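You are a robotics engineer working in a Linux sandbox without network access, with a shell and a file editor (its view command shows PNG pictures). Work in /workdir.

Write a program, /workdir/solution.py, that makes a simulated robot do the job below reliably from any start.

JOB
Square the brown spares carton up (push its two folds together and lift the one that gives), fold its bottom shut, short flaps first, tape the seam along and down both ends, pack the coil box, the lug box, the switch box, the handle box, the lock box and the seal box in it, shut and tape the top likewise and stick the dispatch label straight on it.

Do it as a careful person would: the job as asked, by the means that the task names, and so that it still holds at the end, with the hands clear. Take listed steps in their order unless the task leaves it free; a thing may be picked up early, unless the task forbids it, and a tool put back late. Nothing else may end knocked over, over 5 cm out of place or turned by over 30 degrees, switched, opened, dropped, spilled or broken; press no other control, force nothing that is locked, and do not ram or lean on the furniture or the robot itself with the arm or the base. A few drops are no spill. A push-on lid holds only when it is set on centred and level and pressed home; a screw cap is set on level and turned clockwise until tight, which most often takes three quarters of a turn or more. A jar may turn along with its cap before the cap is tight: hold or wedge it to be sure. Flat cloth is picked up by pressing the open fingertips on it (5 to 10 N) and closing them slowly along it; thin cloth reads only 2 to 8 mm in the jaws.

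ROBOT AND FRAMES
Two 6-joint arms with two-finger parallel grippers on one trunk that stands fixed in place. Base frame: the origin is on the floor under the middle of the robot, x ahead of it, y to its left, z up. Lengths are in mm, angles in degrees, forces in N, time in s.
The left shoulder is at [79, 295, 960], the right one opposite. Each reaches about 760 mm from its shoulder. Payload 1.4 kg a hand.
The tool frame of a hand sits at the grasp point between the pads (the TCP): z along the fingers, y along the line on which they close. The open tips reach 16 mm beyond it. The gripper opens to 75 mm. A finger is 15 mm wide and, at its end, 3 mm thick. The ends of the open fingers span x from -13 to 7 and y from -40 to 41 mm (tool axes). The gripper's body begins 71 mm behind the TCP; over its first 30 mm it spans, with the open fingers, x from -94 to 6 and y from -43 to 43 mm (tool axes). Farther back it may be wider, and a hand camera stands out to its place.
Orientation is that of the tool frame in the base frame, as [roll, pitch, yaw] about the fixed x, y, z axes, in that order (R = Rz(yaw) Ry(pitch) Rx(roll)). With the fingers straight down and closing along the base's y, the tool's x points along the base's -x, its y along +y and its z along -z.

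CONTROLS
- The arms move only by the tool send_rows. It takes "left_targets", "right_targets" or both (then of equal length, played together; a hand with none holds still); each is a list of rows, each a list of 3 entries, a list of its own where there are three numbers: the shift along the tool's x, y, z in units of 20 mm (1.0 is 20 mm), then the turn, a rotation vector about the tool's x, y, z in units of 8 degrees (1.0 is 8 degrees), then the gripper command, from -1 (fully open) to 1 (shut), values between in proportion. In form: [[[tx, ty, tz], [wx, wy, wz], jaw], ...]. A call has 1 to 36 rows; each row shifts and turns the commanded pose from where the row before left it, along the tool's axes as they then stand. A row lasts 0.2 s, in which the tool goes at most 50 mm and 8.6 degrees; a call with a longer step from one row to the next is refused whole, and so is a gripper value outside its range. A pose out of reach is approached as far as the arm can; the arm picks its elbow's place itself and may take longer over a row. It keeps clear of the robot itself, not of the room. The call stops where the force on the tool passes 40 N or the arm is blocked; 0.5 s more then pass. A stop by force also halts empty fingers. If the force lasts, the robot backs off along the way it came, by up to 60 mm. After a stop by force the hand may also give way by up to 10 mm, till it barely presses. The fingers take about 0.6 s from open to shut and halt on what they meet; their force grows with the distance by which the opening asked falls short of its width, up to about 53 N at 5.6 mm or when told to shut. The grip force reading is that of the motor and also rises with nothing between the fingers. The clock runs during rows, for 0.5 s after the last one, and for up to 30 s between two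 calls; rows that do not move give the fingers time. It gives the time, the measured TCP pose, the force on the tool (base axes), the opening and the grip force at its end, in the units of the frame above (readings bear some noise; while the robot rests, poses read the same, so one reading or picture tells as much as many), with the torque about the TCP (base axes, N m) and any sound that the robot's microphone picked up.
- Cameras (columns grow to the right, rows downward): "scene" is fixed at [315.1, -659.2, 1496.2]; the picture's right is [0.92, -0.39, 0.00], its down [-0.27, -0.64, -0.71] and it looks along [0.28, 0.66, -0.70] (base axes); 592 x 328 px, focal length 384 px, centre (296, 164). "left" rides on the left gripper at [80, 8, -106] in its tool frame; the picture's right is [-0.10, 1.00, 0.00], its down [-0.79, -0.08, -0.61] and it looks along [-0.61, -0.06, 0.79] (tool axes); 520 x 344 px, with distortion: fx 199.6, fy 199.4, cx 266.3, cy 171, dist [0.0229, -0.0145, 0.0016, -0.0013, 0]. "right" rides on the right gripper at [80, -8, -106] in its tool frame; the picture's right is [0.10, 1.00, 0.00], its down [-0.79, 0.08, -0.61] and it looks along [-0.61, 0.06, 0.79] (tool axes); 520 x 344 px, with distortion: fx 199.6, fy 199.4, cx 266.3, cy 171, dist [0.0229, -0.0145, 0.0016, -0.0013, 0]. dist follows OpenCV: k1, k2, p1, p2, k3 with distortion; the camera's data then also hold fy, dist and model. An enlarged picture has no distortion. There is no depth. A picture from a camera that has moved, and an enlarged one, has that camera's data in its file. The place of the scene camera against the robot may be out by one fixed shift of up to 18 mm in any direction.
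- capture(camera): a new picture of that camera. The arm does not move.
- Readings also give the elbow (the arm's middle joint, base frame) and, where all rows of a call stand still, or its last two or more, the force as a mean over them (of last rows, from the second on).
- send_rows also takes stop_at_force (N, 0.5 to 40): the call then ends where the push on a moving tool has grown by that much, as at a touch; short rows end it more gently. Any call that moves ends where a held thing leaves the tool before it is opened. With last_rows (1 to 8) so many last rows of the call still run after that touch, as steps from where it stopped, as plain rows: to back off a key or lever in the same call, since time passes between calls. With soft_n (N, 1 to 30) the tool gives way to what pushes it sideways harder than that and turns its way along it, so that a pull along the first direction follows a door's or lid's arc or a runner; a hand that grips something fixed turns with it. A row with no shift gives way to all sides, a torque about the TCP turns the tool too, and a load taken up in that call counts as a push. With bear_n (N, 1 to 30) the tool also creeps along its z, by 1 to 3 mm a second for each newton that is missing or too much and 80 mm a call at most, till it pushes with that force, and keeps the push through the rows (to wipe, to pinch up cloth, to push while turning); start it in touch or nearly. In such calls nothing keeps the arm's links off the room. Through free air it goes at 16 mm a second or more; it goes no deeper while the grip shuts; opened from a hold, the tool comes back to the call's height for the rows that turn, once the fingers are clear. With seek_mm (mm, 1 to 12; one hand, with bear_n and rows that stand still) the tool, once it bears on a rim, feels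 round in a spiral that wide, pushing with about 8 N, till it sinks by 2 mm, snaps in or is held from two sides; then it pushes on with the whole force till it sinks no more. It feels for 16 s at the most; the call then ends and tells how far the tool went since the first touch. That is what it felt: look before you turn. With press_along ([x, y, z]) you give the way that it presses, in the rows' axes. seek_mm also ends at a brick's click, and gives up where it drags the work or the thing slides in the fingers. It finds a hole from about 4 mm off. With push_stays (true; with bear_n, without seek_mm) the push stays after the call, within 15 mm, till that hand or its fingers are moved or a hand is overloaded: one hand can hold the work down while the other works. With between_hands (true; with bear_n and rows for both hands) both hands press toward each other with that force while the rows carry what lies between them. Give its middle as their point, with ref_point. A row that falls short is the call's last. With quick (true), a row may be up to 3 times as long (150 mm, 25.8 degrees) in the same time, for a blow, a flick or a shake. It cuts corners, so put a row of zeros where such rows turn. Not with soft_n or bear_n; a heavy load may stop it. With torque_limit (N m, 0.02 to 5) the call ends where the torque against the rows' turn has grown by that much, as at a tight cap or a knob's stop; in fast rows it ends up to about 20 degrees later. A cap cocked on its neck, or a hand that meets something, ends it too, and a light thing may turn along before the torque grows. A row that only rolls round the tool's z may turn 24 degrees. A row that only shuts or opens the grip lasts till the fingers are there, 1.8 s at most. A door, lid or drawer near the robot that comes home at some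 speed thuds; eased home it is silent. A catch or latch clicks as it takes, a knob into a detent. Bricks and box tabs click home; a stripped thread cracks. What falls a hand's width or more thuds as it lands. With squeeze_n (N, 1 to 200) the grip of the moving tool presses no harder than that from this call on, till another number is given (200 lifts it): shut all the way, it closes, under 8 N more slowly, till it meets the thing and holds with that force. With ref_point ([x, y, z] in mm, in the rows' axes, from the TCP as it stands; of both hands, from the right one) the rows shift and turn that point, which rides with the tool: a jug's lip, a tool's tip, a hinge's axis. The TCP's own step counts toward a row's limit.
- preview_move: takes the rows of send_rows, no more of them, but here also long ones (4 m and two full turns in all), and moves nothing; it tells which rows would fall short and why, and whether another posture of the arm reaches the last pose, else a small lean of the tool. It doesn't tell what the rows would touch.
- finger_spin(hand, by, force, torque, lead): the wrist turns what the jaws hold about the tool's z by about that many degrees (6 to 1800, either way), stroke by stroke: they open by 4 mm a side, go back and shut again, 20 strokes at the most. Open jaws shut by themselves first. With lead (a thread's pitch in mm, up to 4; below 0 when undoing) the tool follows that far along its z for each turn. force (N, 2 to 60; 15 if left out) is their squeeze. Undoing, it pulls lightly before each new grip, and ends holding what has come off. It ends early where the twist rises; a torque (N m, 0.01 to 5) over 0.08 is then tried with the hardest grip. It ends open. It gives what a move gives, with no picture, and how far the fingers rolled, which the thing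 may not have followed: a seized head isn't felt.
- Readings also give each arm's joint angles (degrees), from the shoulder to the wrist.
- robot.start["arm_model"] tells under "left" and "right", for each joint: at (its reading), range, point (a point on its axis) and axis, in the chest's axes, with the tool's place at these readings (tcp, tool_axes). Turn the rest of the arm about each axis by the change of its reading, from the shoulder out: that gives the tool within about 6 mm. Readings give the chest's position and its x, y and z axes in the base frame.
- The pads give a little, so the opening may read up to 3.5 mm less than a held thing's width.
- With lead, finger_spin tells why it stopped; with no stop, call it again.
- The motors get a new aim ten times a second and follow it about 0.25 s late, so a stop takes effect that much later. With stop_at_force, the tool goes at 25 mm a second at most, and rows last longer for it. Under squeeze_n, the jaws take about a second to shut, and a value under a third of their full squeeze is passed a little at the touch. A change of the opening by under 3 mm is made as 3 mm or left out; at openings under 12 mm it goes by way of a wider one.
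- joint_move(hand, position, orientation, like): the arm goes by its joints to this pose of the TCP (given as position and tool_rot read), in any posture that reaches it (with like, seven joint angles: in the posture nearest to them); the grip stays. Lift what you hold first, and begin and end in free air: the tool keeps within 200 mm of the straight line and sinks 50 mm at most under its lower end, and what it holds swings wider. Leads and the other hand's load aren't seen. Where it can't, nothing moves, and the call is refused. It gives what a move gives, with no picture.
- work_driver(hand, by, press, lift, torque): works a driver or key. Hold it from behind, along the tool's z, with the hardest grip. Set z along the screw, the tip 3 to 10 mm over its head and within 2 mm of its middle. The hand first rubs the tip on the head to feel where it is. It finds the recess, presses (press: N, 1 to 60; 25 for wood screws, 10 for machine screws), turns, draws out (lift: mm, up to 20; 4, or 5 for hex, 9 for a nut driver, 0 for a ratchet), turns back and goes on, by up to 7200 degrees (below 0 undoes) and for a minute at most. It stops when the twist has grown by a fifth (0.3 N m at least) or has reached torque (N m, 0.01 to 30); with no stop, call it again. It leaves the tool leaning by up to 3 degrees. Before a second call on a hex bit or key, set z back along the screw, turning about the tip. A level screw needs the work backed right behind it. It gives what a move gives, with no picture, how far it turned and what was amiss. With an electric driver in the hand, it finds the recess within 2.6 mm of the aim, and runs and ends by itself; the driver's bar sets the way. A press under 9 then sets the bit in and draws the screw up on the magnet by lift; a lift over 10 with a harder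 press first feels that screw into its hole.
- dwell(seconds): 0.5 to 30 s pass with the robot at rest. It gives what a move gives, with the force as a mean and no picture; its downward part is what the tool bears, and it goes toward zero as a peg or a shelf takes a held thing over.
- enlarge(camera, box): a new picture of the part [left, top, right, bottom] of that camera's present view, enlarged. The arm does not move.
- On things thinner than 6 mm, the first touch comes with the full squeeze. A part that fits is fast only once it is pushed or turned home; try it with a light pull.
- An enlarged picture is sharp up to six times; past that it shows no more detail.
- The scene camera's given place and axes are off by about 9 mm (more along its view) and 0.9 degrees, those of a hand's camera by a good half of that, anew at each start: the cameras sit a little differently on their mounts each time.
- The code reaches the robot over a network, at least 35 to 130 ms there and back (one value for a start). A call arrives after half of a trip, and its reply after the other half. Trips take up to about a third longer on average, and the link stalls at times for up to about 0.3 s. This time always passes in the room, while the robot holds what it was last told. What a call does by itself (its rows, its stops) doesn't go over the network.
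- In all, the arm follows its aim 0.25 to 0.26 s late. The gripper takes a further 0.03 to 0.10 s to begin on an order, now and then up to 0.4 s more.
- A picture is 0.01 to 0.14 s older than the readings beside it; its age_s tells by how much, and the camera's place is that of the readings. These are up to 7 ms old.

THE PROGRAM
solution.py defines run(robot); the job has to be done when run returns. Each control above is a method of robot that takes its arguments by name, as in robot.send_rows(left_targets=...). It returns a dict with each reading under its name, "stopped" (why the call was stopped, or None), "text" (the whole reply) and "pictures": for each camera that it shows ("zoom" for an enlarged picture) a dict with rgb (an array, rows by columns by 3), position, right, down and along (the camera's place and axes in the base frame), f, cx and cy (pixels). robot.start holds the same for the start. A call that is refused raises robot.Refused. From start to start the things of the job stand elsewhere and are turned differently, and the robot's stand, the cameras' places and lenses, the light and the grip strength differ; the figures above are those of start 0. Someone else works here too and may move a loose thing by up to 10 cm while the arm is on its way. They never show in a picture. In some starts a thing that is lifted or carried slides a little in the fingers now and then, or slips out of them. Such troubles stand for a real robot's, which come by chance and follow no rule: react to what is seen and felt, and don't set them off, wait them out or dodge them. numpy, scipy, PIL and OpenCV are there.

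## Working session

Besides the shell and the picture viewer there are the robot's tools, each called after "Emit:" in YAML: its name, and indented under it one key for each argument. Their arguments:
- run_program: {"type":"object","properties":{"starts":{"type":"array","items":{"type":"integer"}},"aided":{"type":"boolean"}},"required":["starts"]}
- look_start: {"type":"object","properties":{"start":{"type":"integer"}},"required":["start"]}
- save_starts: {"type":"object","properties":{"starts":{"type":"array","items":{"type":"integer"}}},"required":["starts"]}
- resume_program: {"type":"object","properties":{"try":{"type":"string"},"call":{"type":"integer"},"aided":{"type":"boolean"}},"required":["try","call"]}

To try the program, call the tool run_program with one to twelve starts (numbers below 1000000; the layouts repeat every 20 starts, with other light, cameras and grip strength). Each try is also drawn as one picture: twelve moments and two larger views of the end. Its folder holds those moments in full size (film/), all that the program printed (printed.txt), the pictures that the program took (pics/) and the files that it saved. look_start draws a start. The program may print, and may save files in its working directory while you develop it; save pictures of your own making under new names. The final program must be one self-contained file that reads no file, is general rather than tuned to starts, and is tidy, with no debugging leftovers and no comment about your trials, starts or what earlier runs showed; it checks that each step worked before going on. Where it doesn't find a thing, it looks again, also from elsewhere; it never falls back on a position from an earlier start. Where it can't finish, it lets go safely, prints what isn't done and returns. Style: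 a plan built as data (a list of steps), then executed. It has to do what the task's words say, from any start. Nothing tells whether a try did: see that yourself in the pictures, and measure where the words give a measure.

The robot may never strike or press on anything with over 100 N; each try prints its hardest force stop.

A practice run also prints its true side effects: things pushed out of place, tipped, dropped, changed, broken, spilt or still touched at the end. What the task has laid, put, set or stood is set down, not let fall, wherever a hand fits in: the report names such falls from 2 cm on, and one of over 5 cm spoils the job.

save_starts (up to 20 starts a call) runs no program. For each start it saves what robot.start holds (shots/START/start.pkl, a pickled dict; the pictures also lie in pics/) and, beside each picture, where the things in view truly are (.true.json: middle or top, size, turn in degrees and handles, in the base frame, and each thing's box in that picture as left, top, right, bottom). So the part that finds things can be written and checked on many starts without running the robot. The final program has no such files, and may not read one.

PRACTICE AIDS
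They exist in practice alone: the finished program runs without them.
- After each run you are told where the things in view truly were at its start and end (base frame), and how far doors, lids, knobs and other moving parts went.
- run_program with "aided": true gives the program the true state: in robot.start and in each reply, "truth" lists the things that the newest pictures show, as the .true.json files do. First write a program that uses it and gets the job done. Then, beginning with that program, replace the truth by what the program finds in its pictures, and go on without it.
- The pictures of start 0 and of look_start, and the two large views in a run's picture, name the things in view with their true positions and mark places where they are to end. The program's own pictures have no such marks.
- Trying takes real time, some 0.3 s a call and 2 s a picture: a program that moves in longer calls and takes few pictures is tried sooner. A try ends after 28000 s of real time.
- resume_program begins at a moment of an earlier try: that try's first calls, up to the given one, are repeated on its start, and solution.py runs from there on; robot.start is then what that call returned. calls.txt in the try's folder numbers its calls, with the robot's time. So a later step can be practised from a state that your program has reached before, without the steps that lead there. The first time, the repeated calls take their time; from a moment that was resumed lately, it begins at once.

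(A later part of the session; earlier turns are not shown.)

```bash
cd /workdir/dev; wc -l src/*.py; cat src/20_arm.py
```

```text
   145 src/10_geometry.py
   323 src/20_arm.py
   170 src/25_things.py
   140 src/30_camera.py
   155 src/35_finding.py
   144 src/37_calibration.py
   198 src/40_job.py
   145 src/50_boxes.py
   294 src/60_carton.py
   236 src/70_taping.py
    73 src/75_packing.py
   129 src/80_label.py
    94 src/90_plan.py
  2246 total
# -------------------------------------------------------------------------------------------------------- arms

JOINT_LOW = vec(-148, -88, 20, -88, -88, -118)
JOINT_HIGH = vec(148, 118, 175, 88, 88, 118)
JOINT_AXES = (Z, Y, Y, Y, -X, Z)
JOINT_SHIFTS = (ZERO, 20 * X, 264 * Z, vec(-60, 0, 245), 74 * Z, ZERO)
JOINT_GIVE = np.degrees(1 / vec(80, 80, 80, 10, 10, 10))    # degrees that a joint yields for each N m
FLEX = 0.055    # how far the links bend besides, as a share of that
LINK_WEIGHTS = ((1, 132 * Z, 14.4), (2, vec(-30, 0, 122), 9.6), (3, 59 * Z, 4.6), (5, 67 * Z, 9.8))
WRIST_TO_TCP = vec(44, 0, 166.3)
TIP = vec(-3, 0, 16)    # the middle of the fingers' ends, in the tool frame
OPEN = 75.0

# Balls (x, y, z, radius) that cover the links, the gripper's body with its camera, and one finger.
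LINK_BALLS = {0: [(0, 0, 20, 55)], 1: [(0, 0, 90, 38), (0, 0, 170, 38), (0, 0, 264, 55)],
              2: [(-55, 0, 20, 46), (-60, 0, 90, 35), (-60, 0, 140, 34), (-60, 0, 190, 35), (-60, 0, 245, 45)],
              3: [(0, 0, 74, 36), (-52, 0, 74, 29), (-82, 0, 74, 29), (-38, 0, 34, 32)]}
HAND_BALLS = [(-44, 0, -125, 33), (-78, 0, -116, 18), (8, 0, -120, 10), (32, 0, -117, 10), (56, 0, -115, 11),
              (83, 0, -112, 22)] + [(x, y, -86, 19) for x in (-10, -44, -78) for y in (-27, 0, 27)]
FINGER_BALLS = [(2, 1, 11, 5), (-9, 1, 11, 5), (-2, 2, -4, 8), (-15, 2, -8, 8), (-3, 1, -26, 9), (-25, 1, -27, 9),
                (-3, 2, -48, 10), (-40, 2, -44, 10), (-5, 6, -64, 12), (-60, 4, -57, 11), (-82, 6, -65, 12)]
FINGER_ENDS, LINKS = 12, 13    # so many of an arm's first balls cover the ends of its fingers, and of its last its links


def placed(frame, balls):
    """Local balls as they lie in a frame, or in each of an array of frames."""
    balls = np.asarray(balls, float)
    centres = frame.p[..., None, :] + balls[:, :3] @ np.swapaxes(frame.R, -1, -2)
    return np.concatenate([centres, np.broadcast_to(balls[:, 3:], centres.shape[:-1] + (1,))], axis=-1)


class Aim(NamedTuple):
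    """Where a tool is truly to be, and the force and torque that it is to exert there."""
    pose: Pose
    force: np.ndarray = ZERO
    torque: np.ndarray = ZERO

    @staticmethod
    def at(point, R, force=ZERO, part=TIP):
        """The aim that brings a part of the tool, by default its tip, to a point and pushes with it."""
        lever = R @ part
        return Aim(Pose(point - lever, R), force, np.cross(lever, force) / 1000)

    @staticmethod
    def against(point, R, direction, force=0.0, drag=ZERO):
        """The aim that touches a point with the edge of the tip that leads in a direction, and pushes that way."""
        return Aim.at(point, R, force * direction + drag, TIP + vec(9, 3, 0) * np.clip(direction @ R / 0.15, -1, 1))

    def relaxed(self):
        return Aim(self.pose)

    def shifted(self, shift):
        return self._replace(pose=self.pose.shifted(shift))

    def towards(self, other, share):
        return Aim(self.pose.towards(other.pose, share), self.force + (other.force - self.force) * share,
                   self.torque + (other.torque - self.torque) * share)


class Load(NamedTuple):
    """What a hand carries: balls that cover it, its weight and its centre of mass, in the tool frame."""
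    balls: tuple = ()
    weight: float = 0.0
    centre: np.ndarray = ZERO


class Arm:
    """Kinematics and state of one arm. Joint angles are the links' true ones unless they are called `motor`."""

    def __init__(self, name):
        self.name = name
        self.side = 1 if name == 'left' else -1
        self.base = vec(60, 300 * self.side, 960)
        self.offset = np.zeros(6)    # true less motor angles, found by the calibration
        self.flex = FLEX
        self.shift = ZERO            # true less given place of the base
        self.mount = Pose()          # the camera in the tool frame
        self.trim = np.zeros(6)      # added to the command to make up for friction
        self.load = Load()
        self.gap = OPEN
        self.aim = self.command = self.reading = None

    def frames(self, q):
        frame, frames = Pose(self.base + self.shift), []
        for joint in range(6):
            frame = frame @ Pose(JOINT_SHIFTS[joint], spin(JOINT_AXES[joint], q[..., joint]))
            frames.append(frame)
        return frames

    def tool(self, q):
        return self.frames(q)[-1] @ Pose(WRIST_TO_TCP)

    def solve(self, pose):
        """Joint angles for a pose; out of reach, the elbow comes out beyond its range."""
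        wrist = pose(-WRIST_TO_TCP) - self.base - self.shift
        yaw = atan(wrist[..., 1], wrist[..., 0])
        ahead, across = np.moveaxis(spin(Z, yaw)[..., :2], -1, 0)
        x, z = pose.R[..., 0], pose.R[..., 2]
        pitch = wrap(atan(dot(z, ahead), z[..., 2]) - 150) + 150
        out, up = dot(wrist, ahead) - 20 - 74 * sin(pitch), wrist[..., 2] - 74 * cos(pitch)
        fore = norm(JOINT_SHIFTS[3])
        bend = np.degrees(np.arccos(np.clip((out ** 2 + up ** 2 - 264 ** 2 - fore ** 2) / (2 * 264 * fore), -1, 1)))
        shoulder = atan(out, up) - atan(fore * sin(bend), 264 + fore * cos(bend))
        elbow = bend + atan(60, 245)
        level = ahead * cos(pitch)[..., None] - Z * sin(pitch)[..., None]
        return np.stack([yaw, shoulder, elbow, pitch - shoulder - elbow,
                         np.degrees(np.arcsin(np.clip(dot(z, across), -1, 1))),
                         atan(dot(x, np.cross(z, level)), dot(x, level))], axis=-1)

    @staticmethod
    def margin(q):
        """How far the joints are from the ends of their ranges."""
        return np.minimum(q - JOINT_LOW, JOINT_HIGH - q).min(axis=-1)

    def balls(self, q, gap=None, load=None):
        """Balls that cover the arm, its hand and its load."""
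        gap = self.gap if gap is None else gap
        frames = self.frames(q)
        hand = [(x, side * (y + gap / 2), z, r) for x, y, z, r in FINGER_BALLS for side in (-1, 1)]
        hand += HAND_BALLS + list((load or self.load).balls)
        links = [placed(frames[link], balls) for link, balls in LINK_BALLS.items()]
        return np.concatenate([placed(frames[-1] @ Pose(WRIST_TO_TCP), hand)] + links, axis=-2)

    @staticmethod
    def elbow_room(balls):
        """How far the hand and its load are from the same arm's shoulder and upper arm."""
        return separation(balls[..., :-LINKS, :], balls[..., -LINKS:4 - LINKS, :])

    def efforts(self, q, force=ZERO, torque=ZERO):
        """The joint torques that bear the arm itself, and those that bear its load and exert a wrench."""
        frames = self.frames(q)
        tool = frames[-1] @ Pose(WRIST_TO_TCP)
        axes = np.array([frame.R @ axis for frame, axis in zip(frames, JOINT_AXES)])
        origins = np.array([frame.p for frame in frames])

        def torques(point, push):
            return dot(axes, np.cross(point - origins, push)) / 1000

        own = sum(torques(frames[link](centre), weight * Z) * (np.arange(6) <= link)
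                  for link, centre, weight in LINK_WEIGHTS)
        return own, torques(tool.p, force) + axes @ torque + torques(tool(self.load.centre), self.load.weight * Z)

    def true_joints(self, motor, force=ZERO, torque=ZERO):
        return motor + self.offset - self.flex * JOINT_GIVE * sum(self.efforts(motor, force, torque))

    def command_for(self, aim):
        """The pose to command so that the soft joints come to rest at an aim."""
        q = self.solve(aim.pose)
        own, extra = self.efforts(q, aim.force, aim.torque)
        motor = q - self.offset + JOINT_GIVE * (self.flex * (own + extra) + extra) + self.trim
        if self.margin(q) < -1:
            raise Trouble(f'a place is out of reach of the {self.name} hand')
        return self.tool(np.clip(motor, JOINT_LOW, JOINT_HIGH)).shifted(-self.shift)

    @property
    def motor(self):
        return self.solve(self.reading.shifted(self.shift))

    @property
    def q(self):
        return self.true_joints(self.motor, self.aim.force, self.aim.torque)

    @property
    def pose(self):
        return self.tool(self.q)

    def is_at(self, aim):
        return (self.aim.pose.distance(aim.pose) < 1).all()


# ------------------------------------------------------------------------------------------------------ motion

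ROW_LIMIT = vec(48, 8.3)    # length and angle of one row
ROWS_PER_CALL = 36


class Rig:
    """Moves the two arms."""

    def __init__(self, robot):
        self.robot = robot
        self.left, self.right = self.arms = Arm('left'), Arm('right')
        self.reply = None
        self.sounds = []
        self.note(robot.start)
        for arm in self.arms:
            self.resume(arm)

    def note(self, reply):
        self.reply = reply
        if reply.get('heard'):
            self.sounds.append(str(reply['heard']))
        for arm in self.arms:
            turn = Rotation.from_euler('xyz', reply[f'{arm.name}_tool_rot'], degrees=True)
            arm.reading = Pose(vec(*reply[f'{arm.name}_position']), turn.as_matrix())

    @staticmethod
    def resume(arm):
        """Take up from where the arm is, as the robot does after a stop."""
        arm.command, arm.trim = arm.reading, np.zeros(6)
        arm.aim = Aim(arm.tool(arm.true_joints(arm.motor)))

    def opening(self, arm):
        return self.reply[f'{arm.name}_finger_gap']

    def send(self, commands, **options):
        """Play equally long lists of commanded poses, one list for each arm that moves."""
        for first in range(0, max(map(len, commands.values())), ROWS_PER_CALL):
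            targets = {}
            for arm, poses in commands.items():
                rows = targets[f'{arm.name}_targets'] = []
                for pose in poses[first:first + ROWS_PER_CALL]:
                    step, arm.command = arm.command.inverse() @ pose, pose
                    rows.append([(step.p / 20).tolist(), (to_rotvec(step.R) / 8).tolist(), 1 - 2 * arm.gap / OPEN])
            self.note(self.robot.send_rows(**targets, **options))
            fault = self.reply['stopped'] or next((key for key in self.reply if 'out of reach' in key), None)
            if fault:
                for arm in commands:
                    self.resume(arm)
                raise Trouble(fault)

    def move(self, paths, speed=30, **options):
        """Take each arm straight through its list of aims, in step with the other, at `speed` mm a row."""
        pace = vec(speed, min(speed / 3, 8))
        commands = {arm: [arm.command] for arm in paths}
        stations = {arm: [arm.aim] + list(path) for arm, path in paths.items()}
        for leg in range(max(map(len, paths.values()))):
            ends = {arm: (aims[min(leg, len(aims) - 1)], aims[min(leg + 1, len(aims) - 1)])
                    for arm, aims in stations.items()}
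            rows = max(max(arm.command_for(a).distance(arm.command_for(b)) / pace) for arm, (a, b) in ends.items())
            for share in np.linspace(0, 1, int(rows) + 2)[1:]:
                poses = {arm: arm.command_for(a.towards(b, share)) for arm, (a, b) in ends.items()}
                self.append_rows(commands, poses)
        for arm, aims in stations.items():
            arm.aim = aims[-1]
        self.send({arm: poses[1:] for arm, poses in commands.items()}, **options)

    @staticmethod
    def append_rows(commands, poses):
        """Extend the commands to the given poses in as many rows as the row limit calls for."""
        rows = int(max((commands[arm][-1].distance(pose) / ROW_LIMIT).max() for arm, pose in poses.items())) + 1
        for arm, pose in poses.items():
            last = commands[arm][-1]
            commands[arm] += [last.towards(pose, row / rows) for row in range(1, rows + 1)]

    def track(self, paths, speed, part=TIP, free=np.eye(3)):
        """Move in contact, making up at each aim for the last one's error in the directions that are free."""
        shifts = dict.fromkeys(paths, ZERO)
        for aims in zip(*paths.values()):
            self.move({arm: [aim.shifted(shifts[arm])] for arm, aim in zip(paths, aims)}, speed)
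            for arm, aim in zip(paths, aims):
                shifts[arm] = np.clip(shifts[arm] + 0.7 * free @ (aim.pose(part) - arm.pose(part)), -20, 20)

    def settle(self, *arms):
        """In free air, make up for what friction has left between the hands and their aims."""
        for _ in range(3):
            off = [arm for arm in arms if (arm.pose.distance(arm.aim.pose) > (1.5, 1.0)).any()]
            if not off:
                return
            for arm in off:
                arm.trim = np.clip(arm.trim + 0.8 * (arm.solve(arm.aim.pose) - arm.q), -2, 2)
            self.move({arm: [arm.aim] for arm in off})

    def grip(self, arm, gap, squeeze=200):
        """Open or shut the jaws; gives the opening that they reach."""
        arm.gap = float(gap)
        self.send({arm: [arm.command] * 3}, squeeze_n=squeeze)
        return self.opening(arm)

    def wait(self, seconds):
        self.note(self.robot.dwell(seconds=seconds))

    def other(self, arm):
        return self.right if arm is self.left else self.left

    def route(self, arm, goal, blocks):
        """Joint angles that lead to a goal clear of the blocks and of the other arm."""
        start, other = arm.solve(arm.aim.pose), self.other(arm).balls(self.other(arm).q)

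        def room(q):
            balls = arm.balls(q)
            outreach = dot(arm.frames(q)[-1].p - arm.base, spin(Z, q[..., 0])[..., 0]) - 20
            return np.min([clearance(balls, blocks), separation(balls, other) - 25, arm.elbow_room(balls), outreach], axis=0)

        def sampled(corners):
            return np.concatenate([np.linspace(a, b, int(abs(b - a).max() / 3) + 2)[1:]
                                   for a, b in zip(corners, corners[1:])])

        def raised(q, share):
            return q + share * (vec(q[0], -25, 95, 60, 0, q[5]) - q)

        shares = sorted(itertools.product((0, 0.2, 0.45, 0.7, 1), repeat=2), key=sum)
        detours = [[raised(start, a), raised(goal, b)] for a, b in shares]
        scatter = np.random.default_rng(0).normal(0, 25, (60, 6))
        detours += [[np.clip(raised((start + goal) / 2, 0.5) + d, JOINT_LOW + 5, JOINT_HIGH - 5)] for d in scatter]
        at_start, at_goal = room(start), room(goal)
        for wanted in (30, 12, 3):
            for detour in detours:
                path = sampled([start, *detour, goal])
                near_ends = np.minimum(at_start + 0.5 * abs(path - start).max(axis=1),
                                       at_goal + 0.5 * abs(path - goal).max(axis=1))
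                if (room(path) >= np.minimum(wanted, near_ends - 4)).all():
                    return path
        raise Trouble(f'no free way for the {arm.name} arm')

    def swing(self, arm, goal, blocks, speed=45):
        """Go through free air to a pose or to joint angles."""
        goal = arm.solve(goal) if isinstance(goal, Pose) else goal
        if arm.margin(goal) < -1:
            raise Trouble(f'a place is out of reach of the {arm.name} hand')
        if abs(goal - arm.solve(arm.aim.pose)).max() < 0.1:
            return
        arm.trim = np.zeros(6)
        commands = {arm: [arm.command]}
        poses = [arm.command_for(Aim(arm.tool(q))) for q in self.route(arm, goal, blocks)]
        for pose, following in zip(poses, poses[1:]):
            if (commands[arm][-1].distance(following) > ROW_LIMIT * speed / 48).any():
                self.append_rows(commands, {arm: pose})
        self.append_rows(commands, {arm: poses[-1]})
        arm.aim = Aim(arm.tool(goal))
        self.send({arm: commands[arm][1:] + poses[-1:]})
```

```bash
cd /workdir/dev; cat src/40_job.py src/50_boxes.py
```

```text
# --------------------------------------------------------------------------------------------------- workplace

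# Joint angles of the right arm; the left one mirrors them.
SURVEY = np.array([(-25, 10, 90, 80, 0, 0), (-35, 42, 55, 78, 10, 70), (-15, 22, 95, 45, 45, 95),
                   (0, -15, 125, 20, 15, 40), (10, 45, 45, 82, -5, 5), (25, 40, 60, 65, -35, -80),
                   (15, 10, 120, 0, -35, -100), (20, -20, 100, 70, 0, 0)])
TRUNK = Block.between((-300, -420, 0), (150, 420, 893))
REST = {'gun': vec(-35, -20, 140, -15, 0, 0), 'left': vec(-20, -20, 100, 70, 0, 0), 'right': vec(6, -35, 102, 84, 0, -22)}


def mirrored(arm, q):
    return q * vec(-arm.side, 1, 1, 1, -arm.side, -arm.side)


class Way(NamedTuple):
    """One of the ways in which an arm could go through a manoeuvre."""
    arm: Arm
    aims: list
    gap: float = 0.0
    cost: float = 0.0
    note: object = None

    def joints(self):
        return self.arm.solve(Pose(*map(np.array, zip(*(aim.pose for aim in self.aims)))))


class Job:
    """The robot and all that it knows about its workplace."""

    def __init__(self, robot):
        self.rig = Rig(robot)
        self.left, self.right = self.arms = self.rig.arms
        self.cameras = Cameras(self.rig)
        self.edge, self.left_end, self.right_end = 200.0, 2000.0, -2000.0
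        self.things = {}     # what stands on the table, by name
        self.packed = {}     # the boxes in the carton, by their places in its frame
        self.site = None     # x and y of the place where the carton is worked on
        self.gun_place = self.flat_place = self.held_gun = self.held_label = None
        self.wall_bend = 140 # how far the walls are bent in order to come back square
        self.attempt = 0     # how often the present step has failed

    @property
    def carton(self):
        return self.things['carton']

    @property
    def carton_weight(self):
        return 1 + 1.1 * len(self.packed)

    def update_carton(self, **changes):
        self.things['carton'] = replace(self.carton, **changes)

    @property
    def table(self):
        return Block.between((self.edge - 10, -2000, 0), (2000, 2000, TABLE if self.things else TABLE + 90))

    def obstacles(self, *but):
        wall = Block.between((0, self.right_end - 200, 0), (2000, self.right_end, 2000))
        return [wall, TRUNK] + [block for name, thing in self.things.items() if name not in but for block in thing.blocks()]

    def swing(self, arm, goal, speed=45):
        self.rig.swing(arm, goal, self.obstacles() + [self.table], speed)

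    def rest(self, *arms):
        """Take the arms out of the way, to where their cameras overlook the table."""
        for arm in arms or self.arms:
            self.swing(arm, REST['gun' if arm.load.weight else arm.name])

    def look(self, thing, margin=60, cameras=None):
        """Close-ups of a thing and its surroundings from the scene's camera (None) and the hands'."""
        points, margin = np.concatenate(thing.solids()), vec(margin, margin, 0)
        around = Block.between(points.min(axis=0) - margin, points.max(axis=0) + margin)
        views = [self.cameras.close_up(camera, around) for camera in cameras or (None, *self.arms)]
        if not any(views):
            raise Trouble('no camera faces the work')
        return [view for view in views if view]

    def look_at_load(self, arm, thing):
        """Close-ups of what a hand carries, which is otherwise masked along with the arm."""
        load, arm.load = arm.load, arm.load._replace(balls=())
        try:
            return self.look(thing, 25, (None, self.right))
        finally:
            arm.load = load

    def rate(self, way, touching=(), scenes=None):
        """How easy a way is, from 0 (at a joint's limit or grazing something) to 1.

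        The fingers may touch the table and the things named in `touching`, but the rest of the arm may not.
        Where these things move, `scenes` gives their blocks for each aim.
        """
        q = way.joints()
        ease = min((way.arm.margin(q).min() - 3) / 10, 1)
        if ease < 0:
            return ease
        balls = way.arm.balls(q, way.gap)
        body = way.arm.balls(q, way.gap, Load())[:, FINGER_ENDS:]
        room = [clearance(balls, self.obstacles(*touching)).min() - 3, clearance(body, [self.table]).min()]
        if scenes is not None:
            room += [clearance(part, blocks) for part, blocks in zip(body, scenes)]
        else:
            room += [clearance(body, self.things[name].blocks()).min() for name in touching]
        return min(ease, min(room) / 15)

    def merit(self, ways, touching=()):
        """The ease less the cost of the best of some ways."""
        rated = ((self.rate(way, touching), way.cost) for way in ways)
        return max((ease - cost for ease, cost in rated if ease > 0), default=-99)

    def choose(self, ways, touching=(), scenes=None):
        """The best of some ways, while the other arm stays where it is."""
        best, best_score = None, -np.inf
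        for way in sorted(ways, key=lambda way: way.cost):
            if 1 - way.cost <= best_score:
                break
            ease, other = self.rate(way, touching, scenes), self.rig.other(way.arm)
            if ease > 0:
                ease = min(ease, apart(way.arm.balls(way.joints(), way.gap), other.balls(other.q)))
            if ease > 0 and ease - way.cost > best_score:
                best, best_score = way, ease - way.cost
        return best

    def choose_pair(self, ways, touching=(), scenes=None):
        """The best ways for the left and the right arm to go through together."""
        rated = sorted(((self.rate(way, touching, scenes), way) for way in ways), key=lambda pair: pair[1].cost - pair[0])
        sides = [[(ease, way) for ease, way in rated if way.arm is arm and ease > 0][:30] for arm in self.arms]
        sides = [[(ease, way, way.arm.balls(way.joints(), way.gap)) for ease, way in side] for side in sides]
        best, best_score = None, -np.inf
        for (ease_a, a, balls_a), (ease_b, b, balls_b) in itertools.product(*sides):
            eases = ease_a, ease_b, apart(balls_a, balls_b)
            score = min(eases) + sum(eases) / 3 - a.cost - b.cost
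            if min(eases) > 0 and score > best_score:
                best, best_score = (a, b), score
        return best

    def begin(self, *ways):
        """Go through free air to the ways' first aims."""
        for way in ways:
            if not way.arm.load.balls:
                way.arm.gap = way.gap
            self.swing(way.arm, way.aims[0].pose)
        self.rig.settle(*(way.arm for way in ways))

    def follow(self, ways, first, last=None, speed=12):
        """Go through a part of the ways' aims, given as for a slice."""
        self.rig.move({way.arm: way.aims[first:last] for way in ways}, speed)


def apart(balls, others):
    """How well two arms keep out of each other's way, up to 1."""
    return min((separation(balls, others).min() - 15) / 30, 1)


def needed(found, what):
    if found is None:
        raise Trouble(f'there is no way to {what}')
    return found


def bearing(arm, point):
    """The heading from an arm's base to a point."""
    return atan(point[1] - arm.base[1], point[0] - arm.base[0])


def survey(job):
    """Look around, calibrate arms and cameras, and find everything."""
    views, job.things = [], {}
    for arm in job.arms:
        arm.gap = 0
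        for q in SURVEY + np.random.default_rng(job.attempt).normal(0, 2 * job.attempt, SURVEY.shape):
            job.swing(arm, mirrored(arm, np.clip(q, JOINT_LOW + 5, JOINT_HIGH - 5)))
            views.append(job.cameras.take(arm))
    views.append(job.cameras.take())
    size = np.tile(views[-1].shape[::-1], 2)
    views += [job.cameras.take(box=vec(x, y, x + 0.45, y + 0.45) * size) for x in (0.15, 0.5) for y in (0.1, 0.5)]
    calibration = Calibration(job.cameras, views)
    calibration.refine((0.12, 0.08, 0.05, 0.03, 0.02, 0.012, 0.008, 0.006, 0.005, 0.005))
    job.cameras.find_casts(views)
    if calibration.refine((0.02, 0.012, 0.008, 0.005, 0.005, 0.005), find_flat_carton(views)) > 0.002:
        raise Trouble('the pictures do not agree with each other')
    job.edge, job.left_end, job.right_end = find_table(views)
    feeder, label = find_feeder(views, job.edge)
    job.things = {'carton': find_flat_carton(views), 'card': find_card(views, job.edge), 'gun': find_gun(views),
                  'feeder': feeder, 'label': label}
    job.gun_place = job.things['gun']
    note_boxes(job, views)
    lay_out(job)


def lay_out(job):
    job.site = job.edge + 105, -145.0
    job.flat_place = choose_flat_place(job)


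def all_found(job):
    return all(name in job.things for name in BOXES)


# ------------------------------------------------------------------------------------------------------- boxes

BOX_SQUEEZE = 12


def note_boxes(job, views, names=BOXES):
    """Bring the places of the boxes on the table up to date."""
    cells = np.stack([MAP_X, MAP_Y, np.full_like(MAP_X, TABLE + 20), np.zeros_like(MAP_X)], axis=-1)[:, :, None]
    fixtures = [block for name in ('gun', 'feeder', 'card') if name in job.things for block in job.things[name].blocks()]
    region = (clearance(cells, fixtures) > 15) & (MAP_X > job.edge) & (MAP_X < job.things['card'].x)
    region &= (MAP_Y < job.left_end) & (MAP_Y > job.gun_place.y + 150)
    for name in names:
        box = None if name in job.packed else find_box(views, name, region, screen=job.carton.hull)
        job.things.pop(name, None)
        if box:
            job.things[name] = box


def grasps(arm, box, leans=(0, 10, 20, 30, 40, 50, 60), tilts=(0, -8, 8, -16, 16)):
    """Ways to come down on a box, best with the first lean; their note is the width that the jaws will meet."""
    for quarter, lean, tilt, play in itertools.product(range(4), leans, tilts, (22, 13)):
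        width, heading = box.size[1 - quarter % 2], box.yaw + 90 * quarter
        if width + play <= OPEN:
            R = fingers(heading, lean) @ spin(X, tilt)
            point = box.foot(spin(Z, 90 * quarter) @ (-min(lean, 40) / 5, 0, max(box.size[2] - 12, 16)))
            grasp = Aim.at(point, R, part=TIP - 9 * Z)
            cost = 0.3 * abs(lean - leans[0]) / np.ptp(leans) + abs(tilt) / 25 + 0.3 * (play < 20) + 0.2 * (width > min(box.size[:2]))
            yield Way(arm, [grasp.shifted(50 * Z - 20 * R[:, 2]), grasp], width + play, cost, width)


def locate_box(job, name):
    """Look for a box on the table: where it was, then everywhere, then from other sides."""
    if name in job.things:
        note_boxes(job, job.look(job.things[name], 130), [name])
    for q in SURVEY[[7, 0, 4, 6]]:
        if name in job.things:
            return job.things[name]
        job.rest(job.right)
        job.swing(job.left, mirrored(job.left, q))
        note_boxes(job, [job.cameras.take(camera) for camera in (None, *job.arms)], [name])
    raise Trouble(f'the {name} box is not in view')


def pick_box(job, name, ways_to):
    """Take a box up in the best of the ways that `ways_to` gives; gives the way and the box's foot in the tool frame."""
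    for _ in range(4):
        planned = job.things[name]
        way = needed(job.choose(ways_to(planned), [name]), f'take the {name} box')
        job.begin(way)
        box = locate_box(job, name)
        box = replace(box, yaw=planned.yaw + wrap(box.yaw - planned.yaw, 180))
        if box.size == planned.size and box.is_near(planned, 12, 10) and way.arm.is_at(way.aims[0]):
            break
    else:
        raise Trouble(f'the {name} box does not stay in place')
    arm, (above, grasp) = way.arm, (Aim(box.foot @ planned.foot.inverse() @ aim.pose) for aim in way.aims)
    job.rig.move({arm: [above, above.towards(grasp, 0.6)]})
    job.rig.settle(arm)
    job.rig.move({arm: [grasp]}, 12)
    if not -5 < job.rig.grip(arm, 0, BOX_SQUEEZE) - way.note < 9:
        job.rig.grip(arm, way.gap)
        raise Trouble(f'the jaws missed the {name} box')
    tool = arm.pose
    level = Pose(grasp.pose.p, tool.R @ spin(X, atan(tool.R[2, 1], -tool.R[2, 2])))
    held = level.inverse() @ box.foot
    corners = held(np.stack(grid((-0.27, 0.27), (-0.3, 0.3), [0.5]), axis=-1) * box.size)
    arm.load = Load(tuple((*corner, box.size[2] / 2 + 2) for corner in corners))
    del job.things[name]
    job.rig.move({arm: [above]}, 20)
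    return way, box, held


def put_box(job, way):
    """Set the held box down at the last aim of a way, let go and draw back along it."""
    arm, down = way.arm, way.aims[-1]
    job.begin(way)
    job.rig.move({arm: way.aims[1:-1] + [down.shifted(12 * Z)]}, 18)
    job.rig.settle(arm)
    job.rig.move({arm: [down._replace(force=-1.0 * Z)]}, 8)
    if job.rig.opening(arm) < 15:
        raise Trouble('the box has slipped out of the jaws')
    job.rig.grip(arm, way.gap)
    arm.load = Load()
    job.rig.move({arm: way.aims[-2::-1]}, 20)


def free_spots(job, box, towards, keep_out=()):
    """Places for a box with room for the fingers around it, those near a point first."""
    x, y = grid(np.arange(job.edge + 50, job.edge + 330, 20), np.arange(-120, job.left_end - 50, 20))
    balls = np.stack([x, y, np.full_like(x, TABLE + 15), np.full_like(x, norm(vec(*box.size[:2])) / 2)], axis=-1)[:, None]
    free = clearance(balls, job.obstacles()) > 22
    if keep_out:
        free &= clearance(balls, keep_out) > 5
    return sorted(zip(x[free], y[free]), key=lambda spot: norm(vec(*spot) - towards))


def move_box(job, name, towards, keep_out=(), ways_on=None):
    """Move a box to a free spot near a point, from where it can be taken on in one of the ways `ways_on` gives."""
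    taken, box, held = pick_box(job, name, lambda box: [way for arm in job.arms for way in grasps(arm, box)])

    def way_to(spot):
        down = Aim(spot.foot @ held.inverse())
        return taken._replace(aims=[down.shifted(55 * Z), down], cost=norm(vec(spot.x, spot.y) - towards) / 300, note=spot)

    ways = []
    for x, y in free_spots(job, box, towards, keep_out):
        for way in (way_to(box.moved_to(x, y, box.yaw + turn)) for turn in range(-180, 180, 15)):
            if job.rate(way) > 0:
                ways.append(way._replace(cost=way.cost + (1 - job.merit(ways_on(way.note)) if ways_on else 0)))
        if any(way.cost < norm(vec(x, y) - towards) / 300 + 0.25 for way in ways):
            break
    way = job.choose(way for way in ways if way.cost < 9) or way_to(box)
    put_box(job, way)
    job.things[name] = way.note
    job.rest(way.arm)
    if way.note is box:
        raise Trouble(f'there is no free place for the {name} box')


def boxes_in_the_way(job):
    return sorted((name for name in BOXES if job.things[name].room(work_zone(job)) < 0), key=lambda name: job.things[name].x)


def work_zone(job):
    """The room that the carton and the left hand need."""
    x, y = job.site
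    flat, goal = job.carton.foot, job.flat_place.foot
    sweep = [Block(flat.towards(goal, share), vec(190, 132, 100)) for share in (0.25, 0.5, 0.75, 1)]
    return sweep + [Block.between((0, y - 300, TABLE), (x + 150, y + 170, TABLE + 99)),
                    Block.between((0, y, TABLE), (x + 115, y + 255, TABLE + 99))]


def make_room(job):
    for name in boxes_in_the_way(job):
        move_box(job, name, vec(job.edge + 60, 200), work_zone(job))


def room_made(job):
    job.rest()
    note_boxes(job, [job.cameras.take(camera) for camera in (None, *job.arms)])
    for name in BOXES.keys() - job.things.keys():
        locate_box(job, name)
    return not boxes_in_the_way(job)
```

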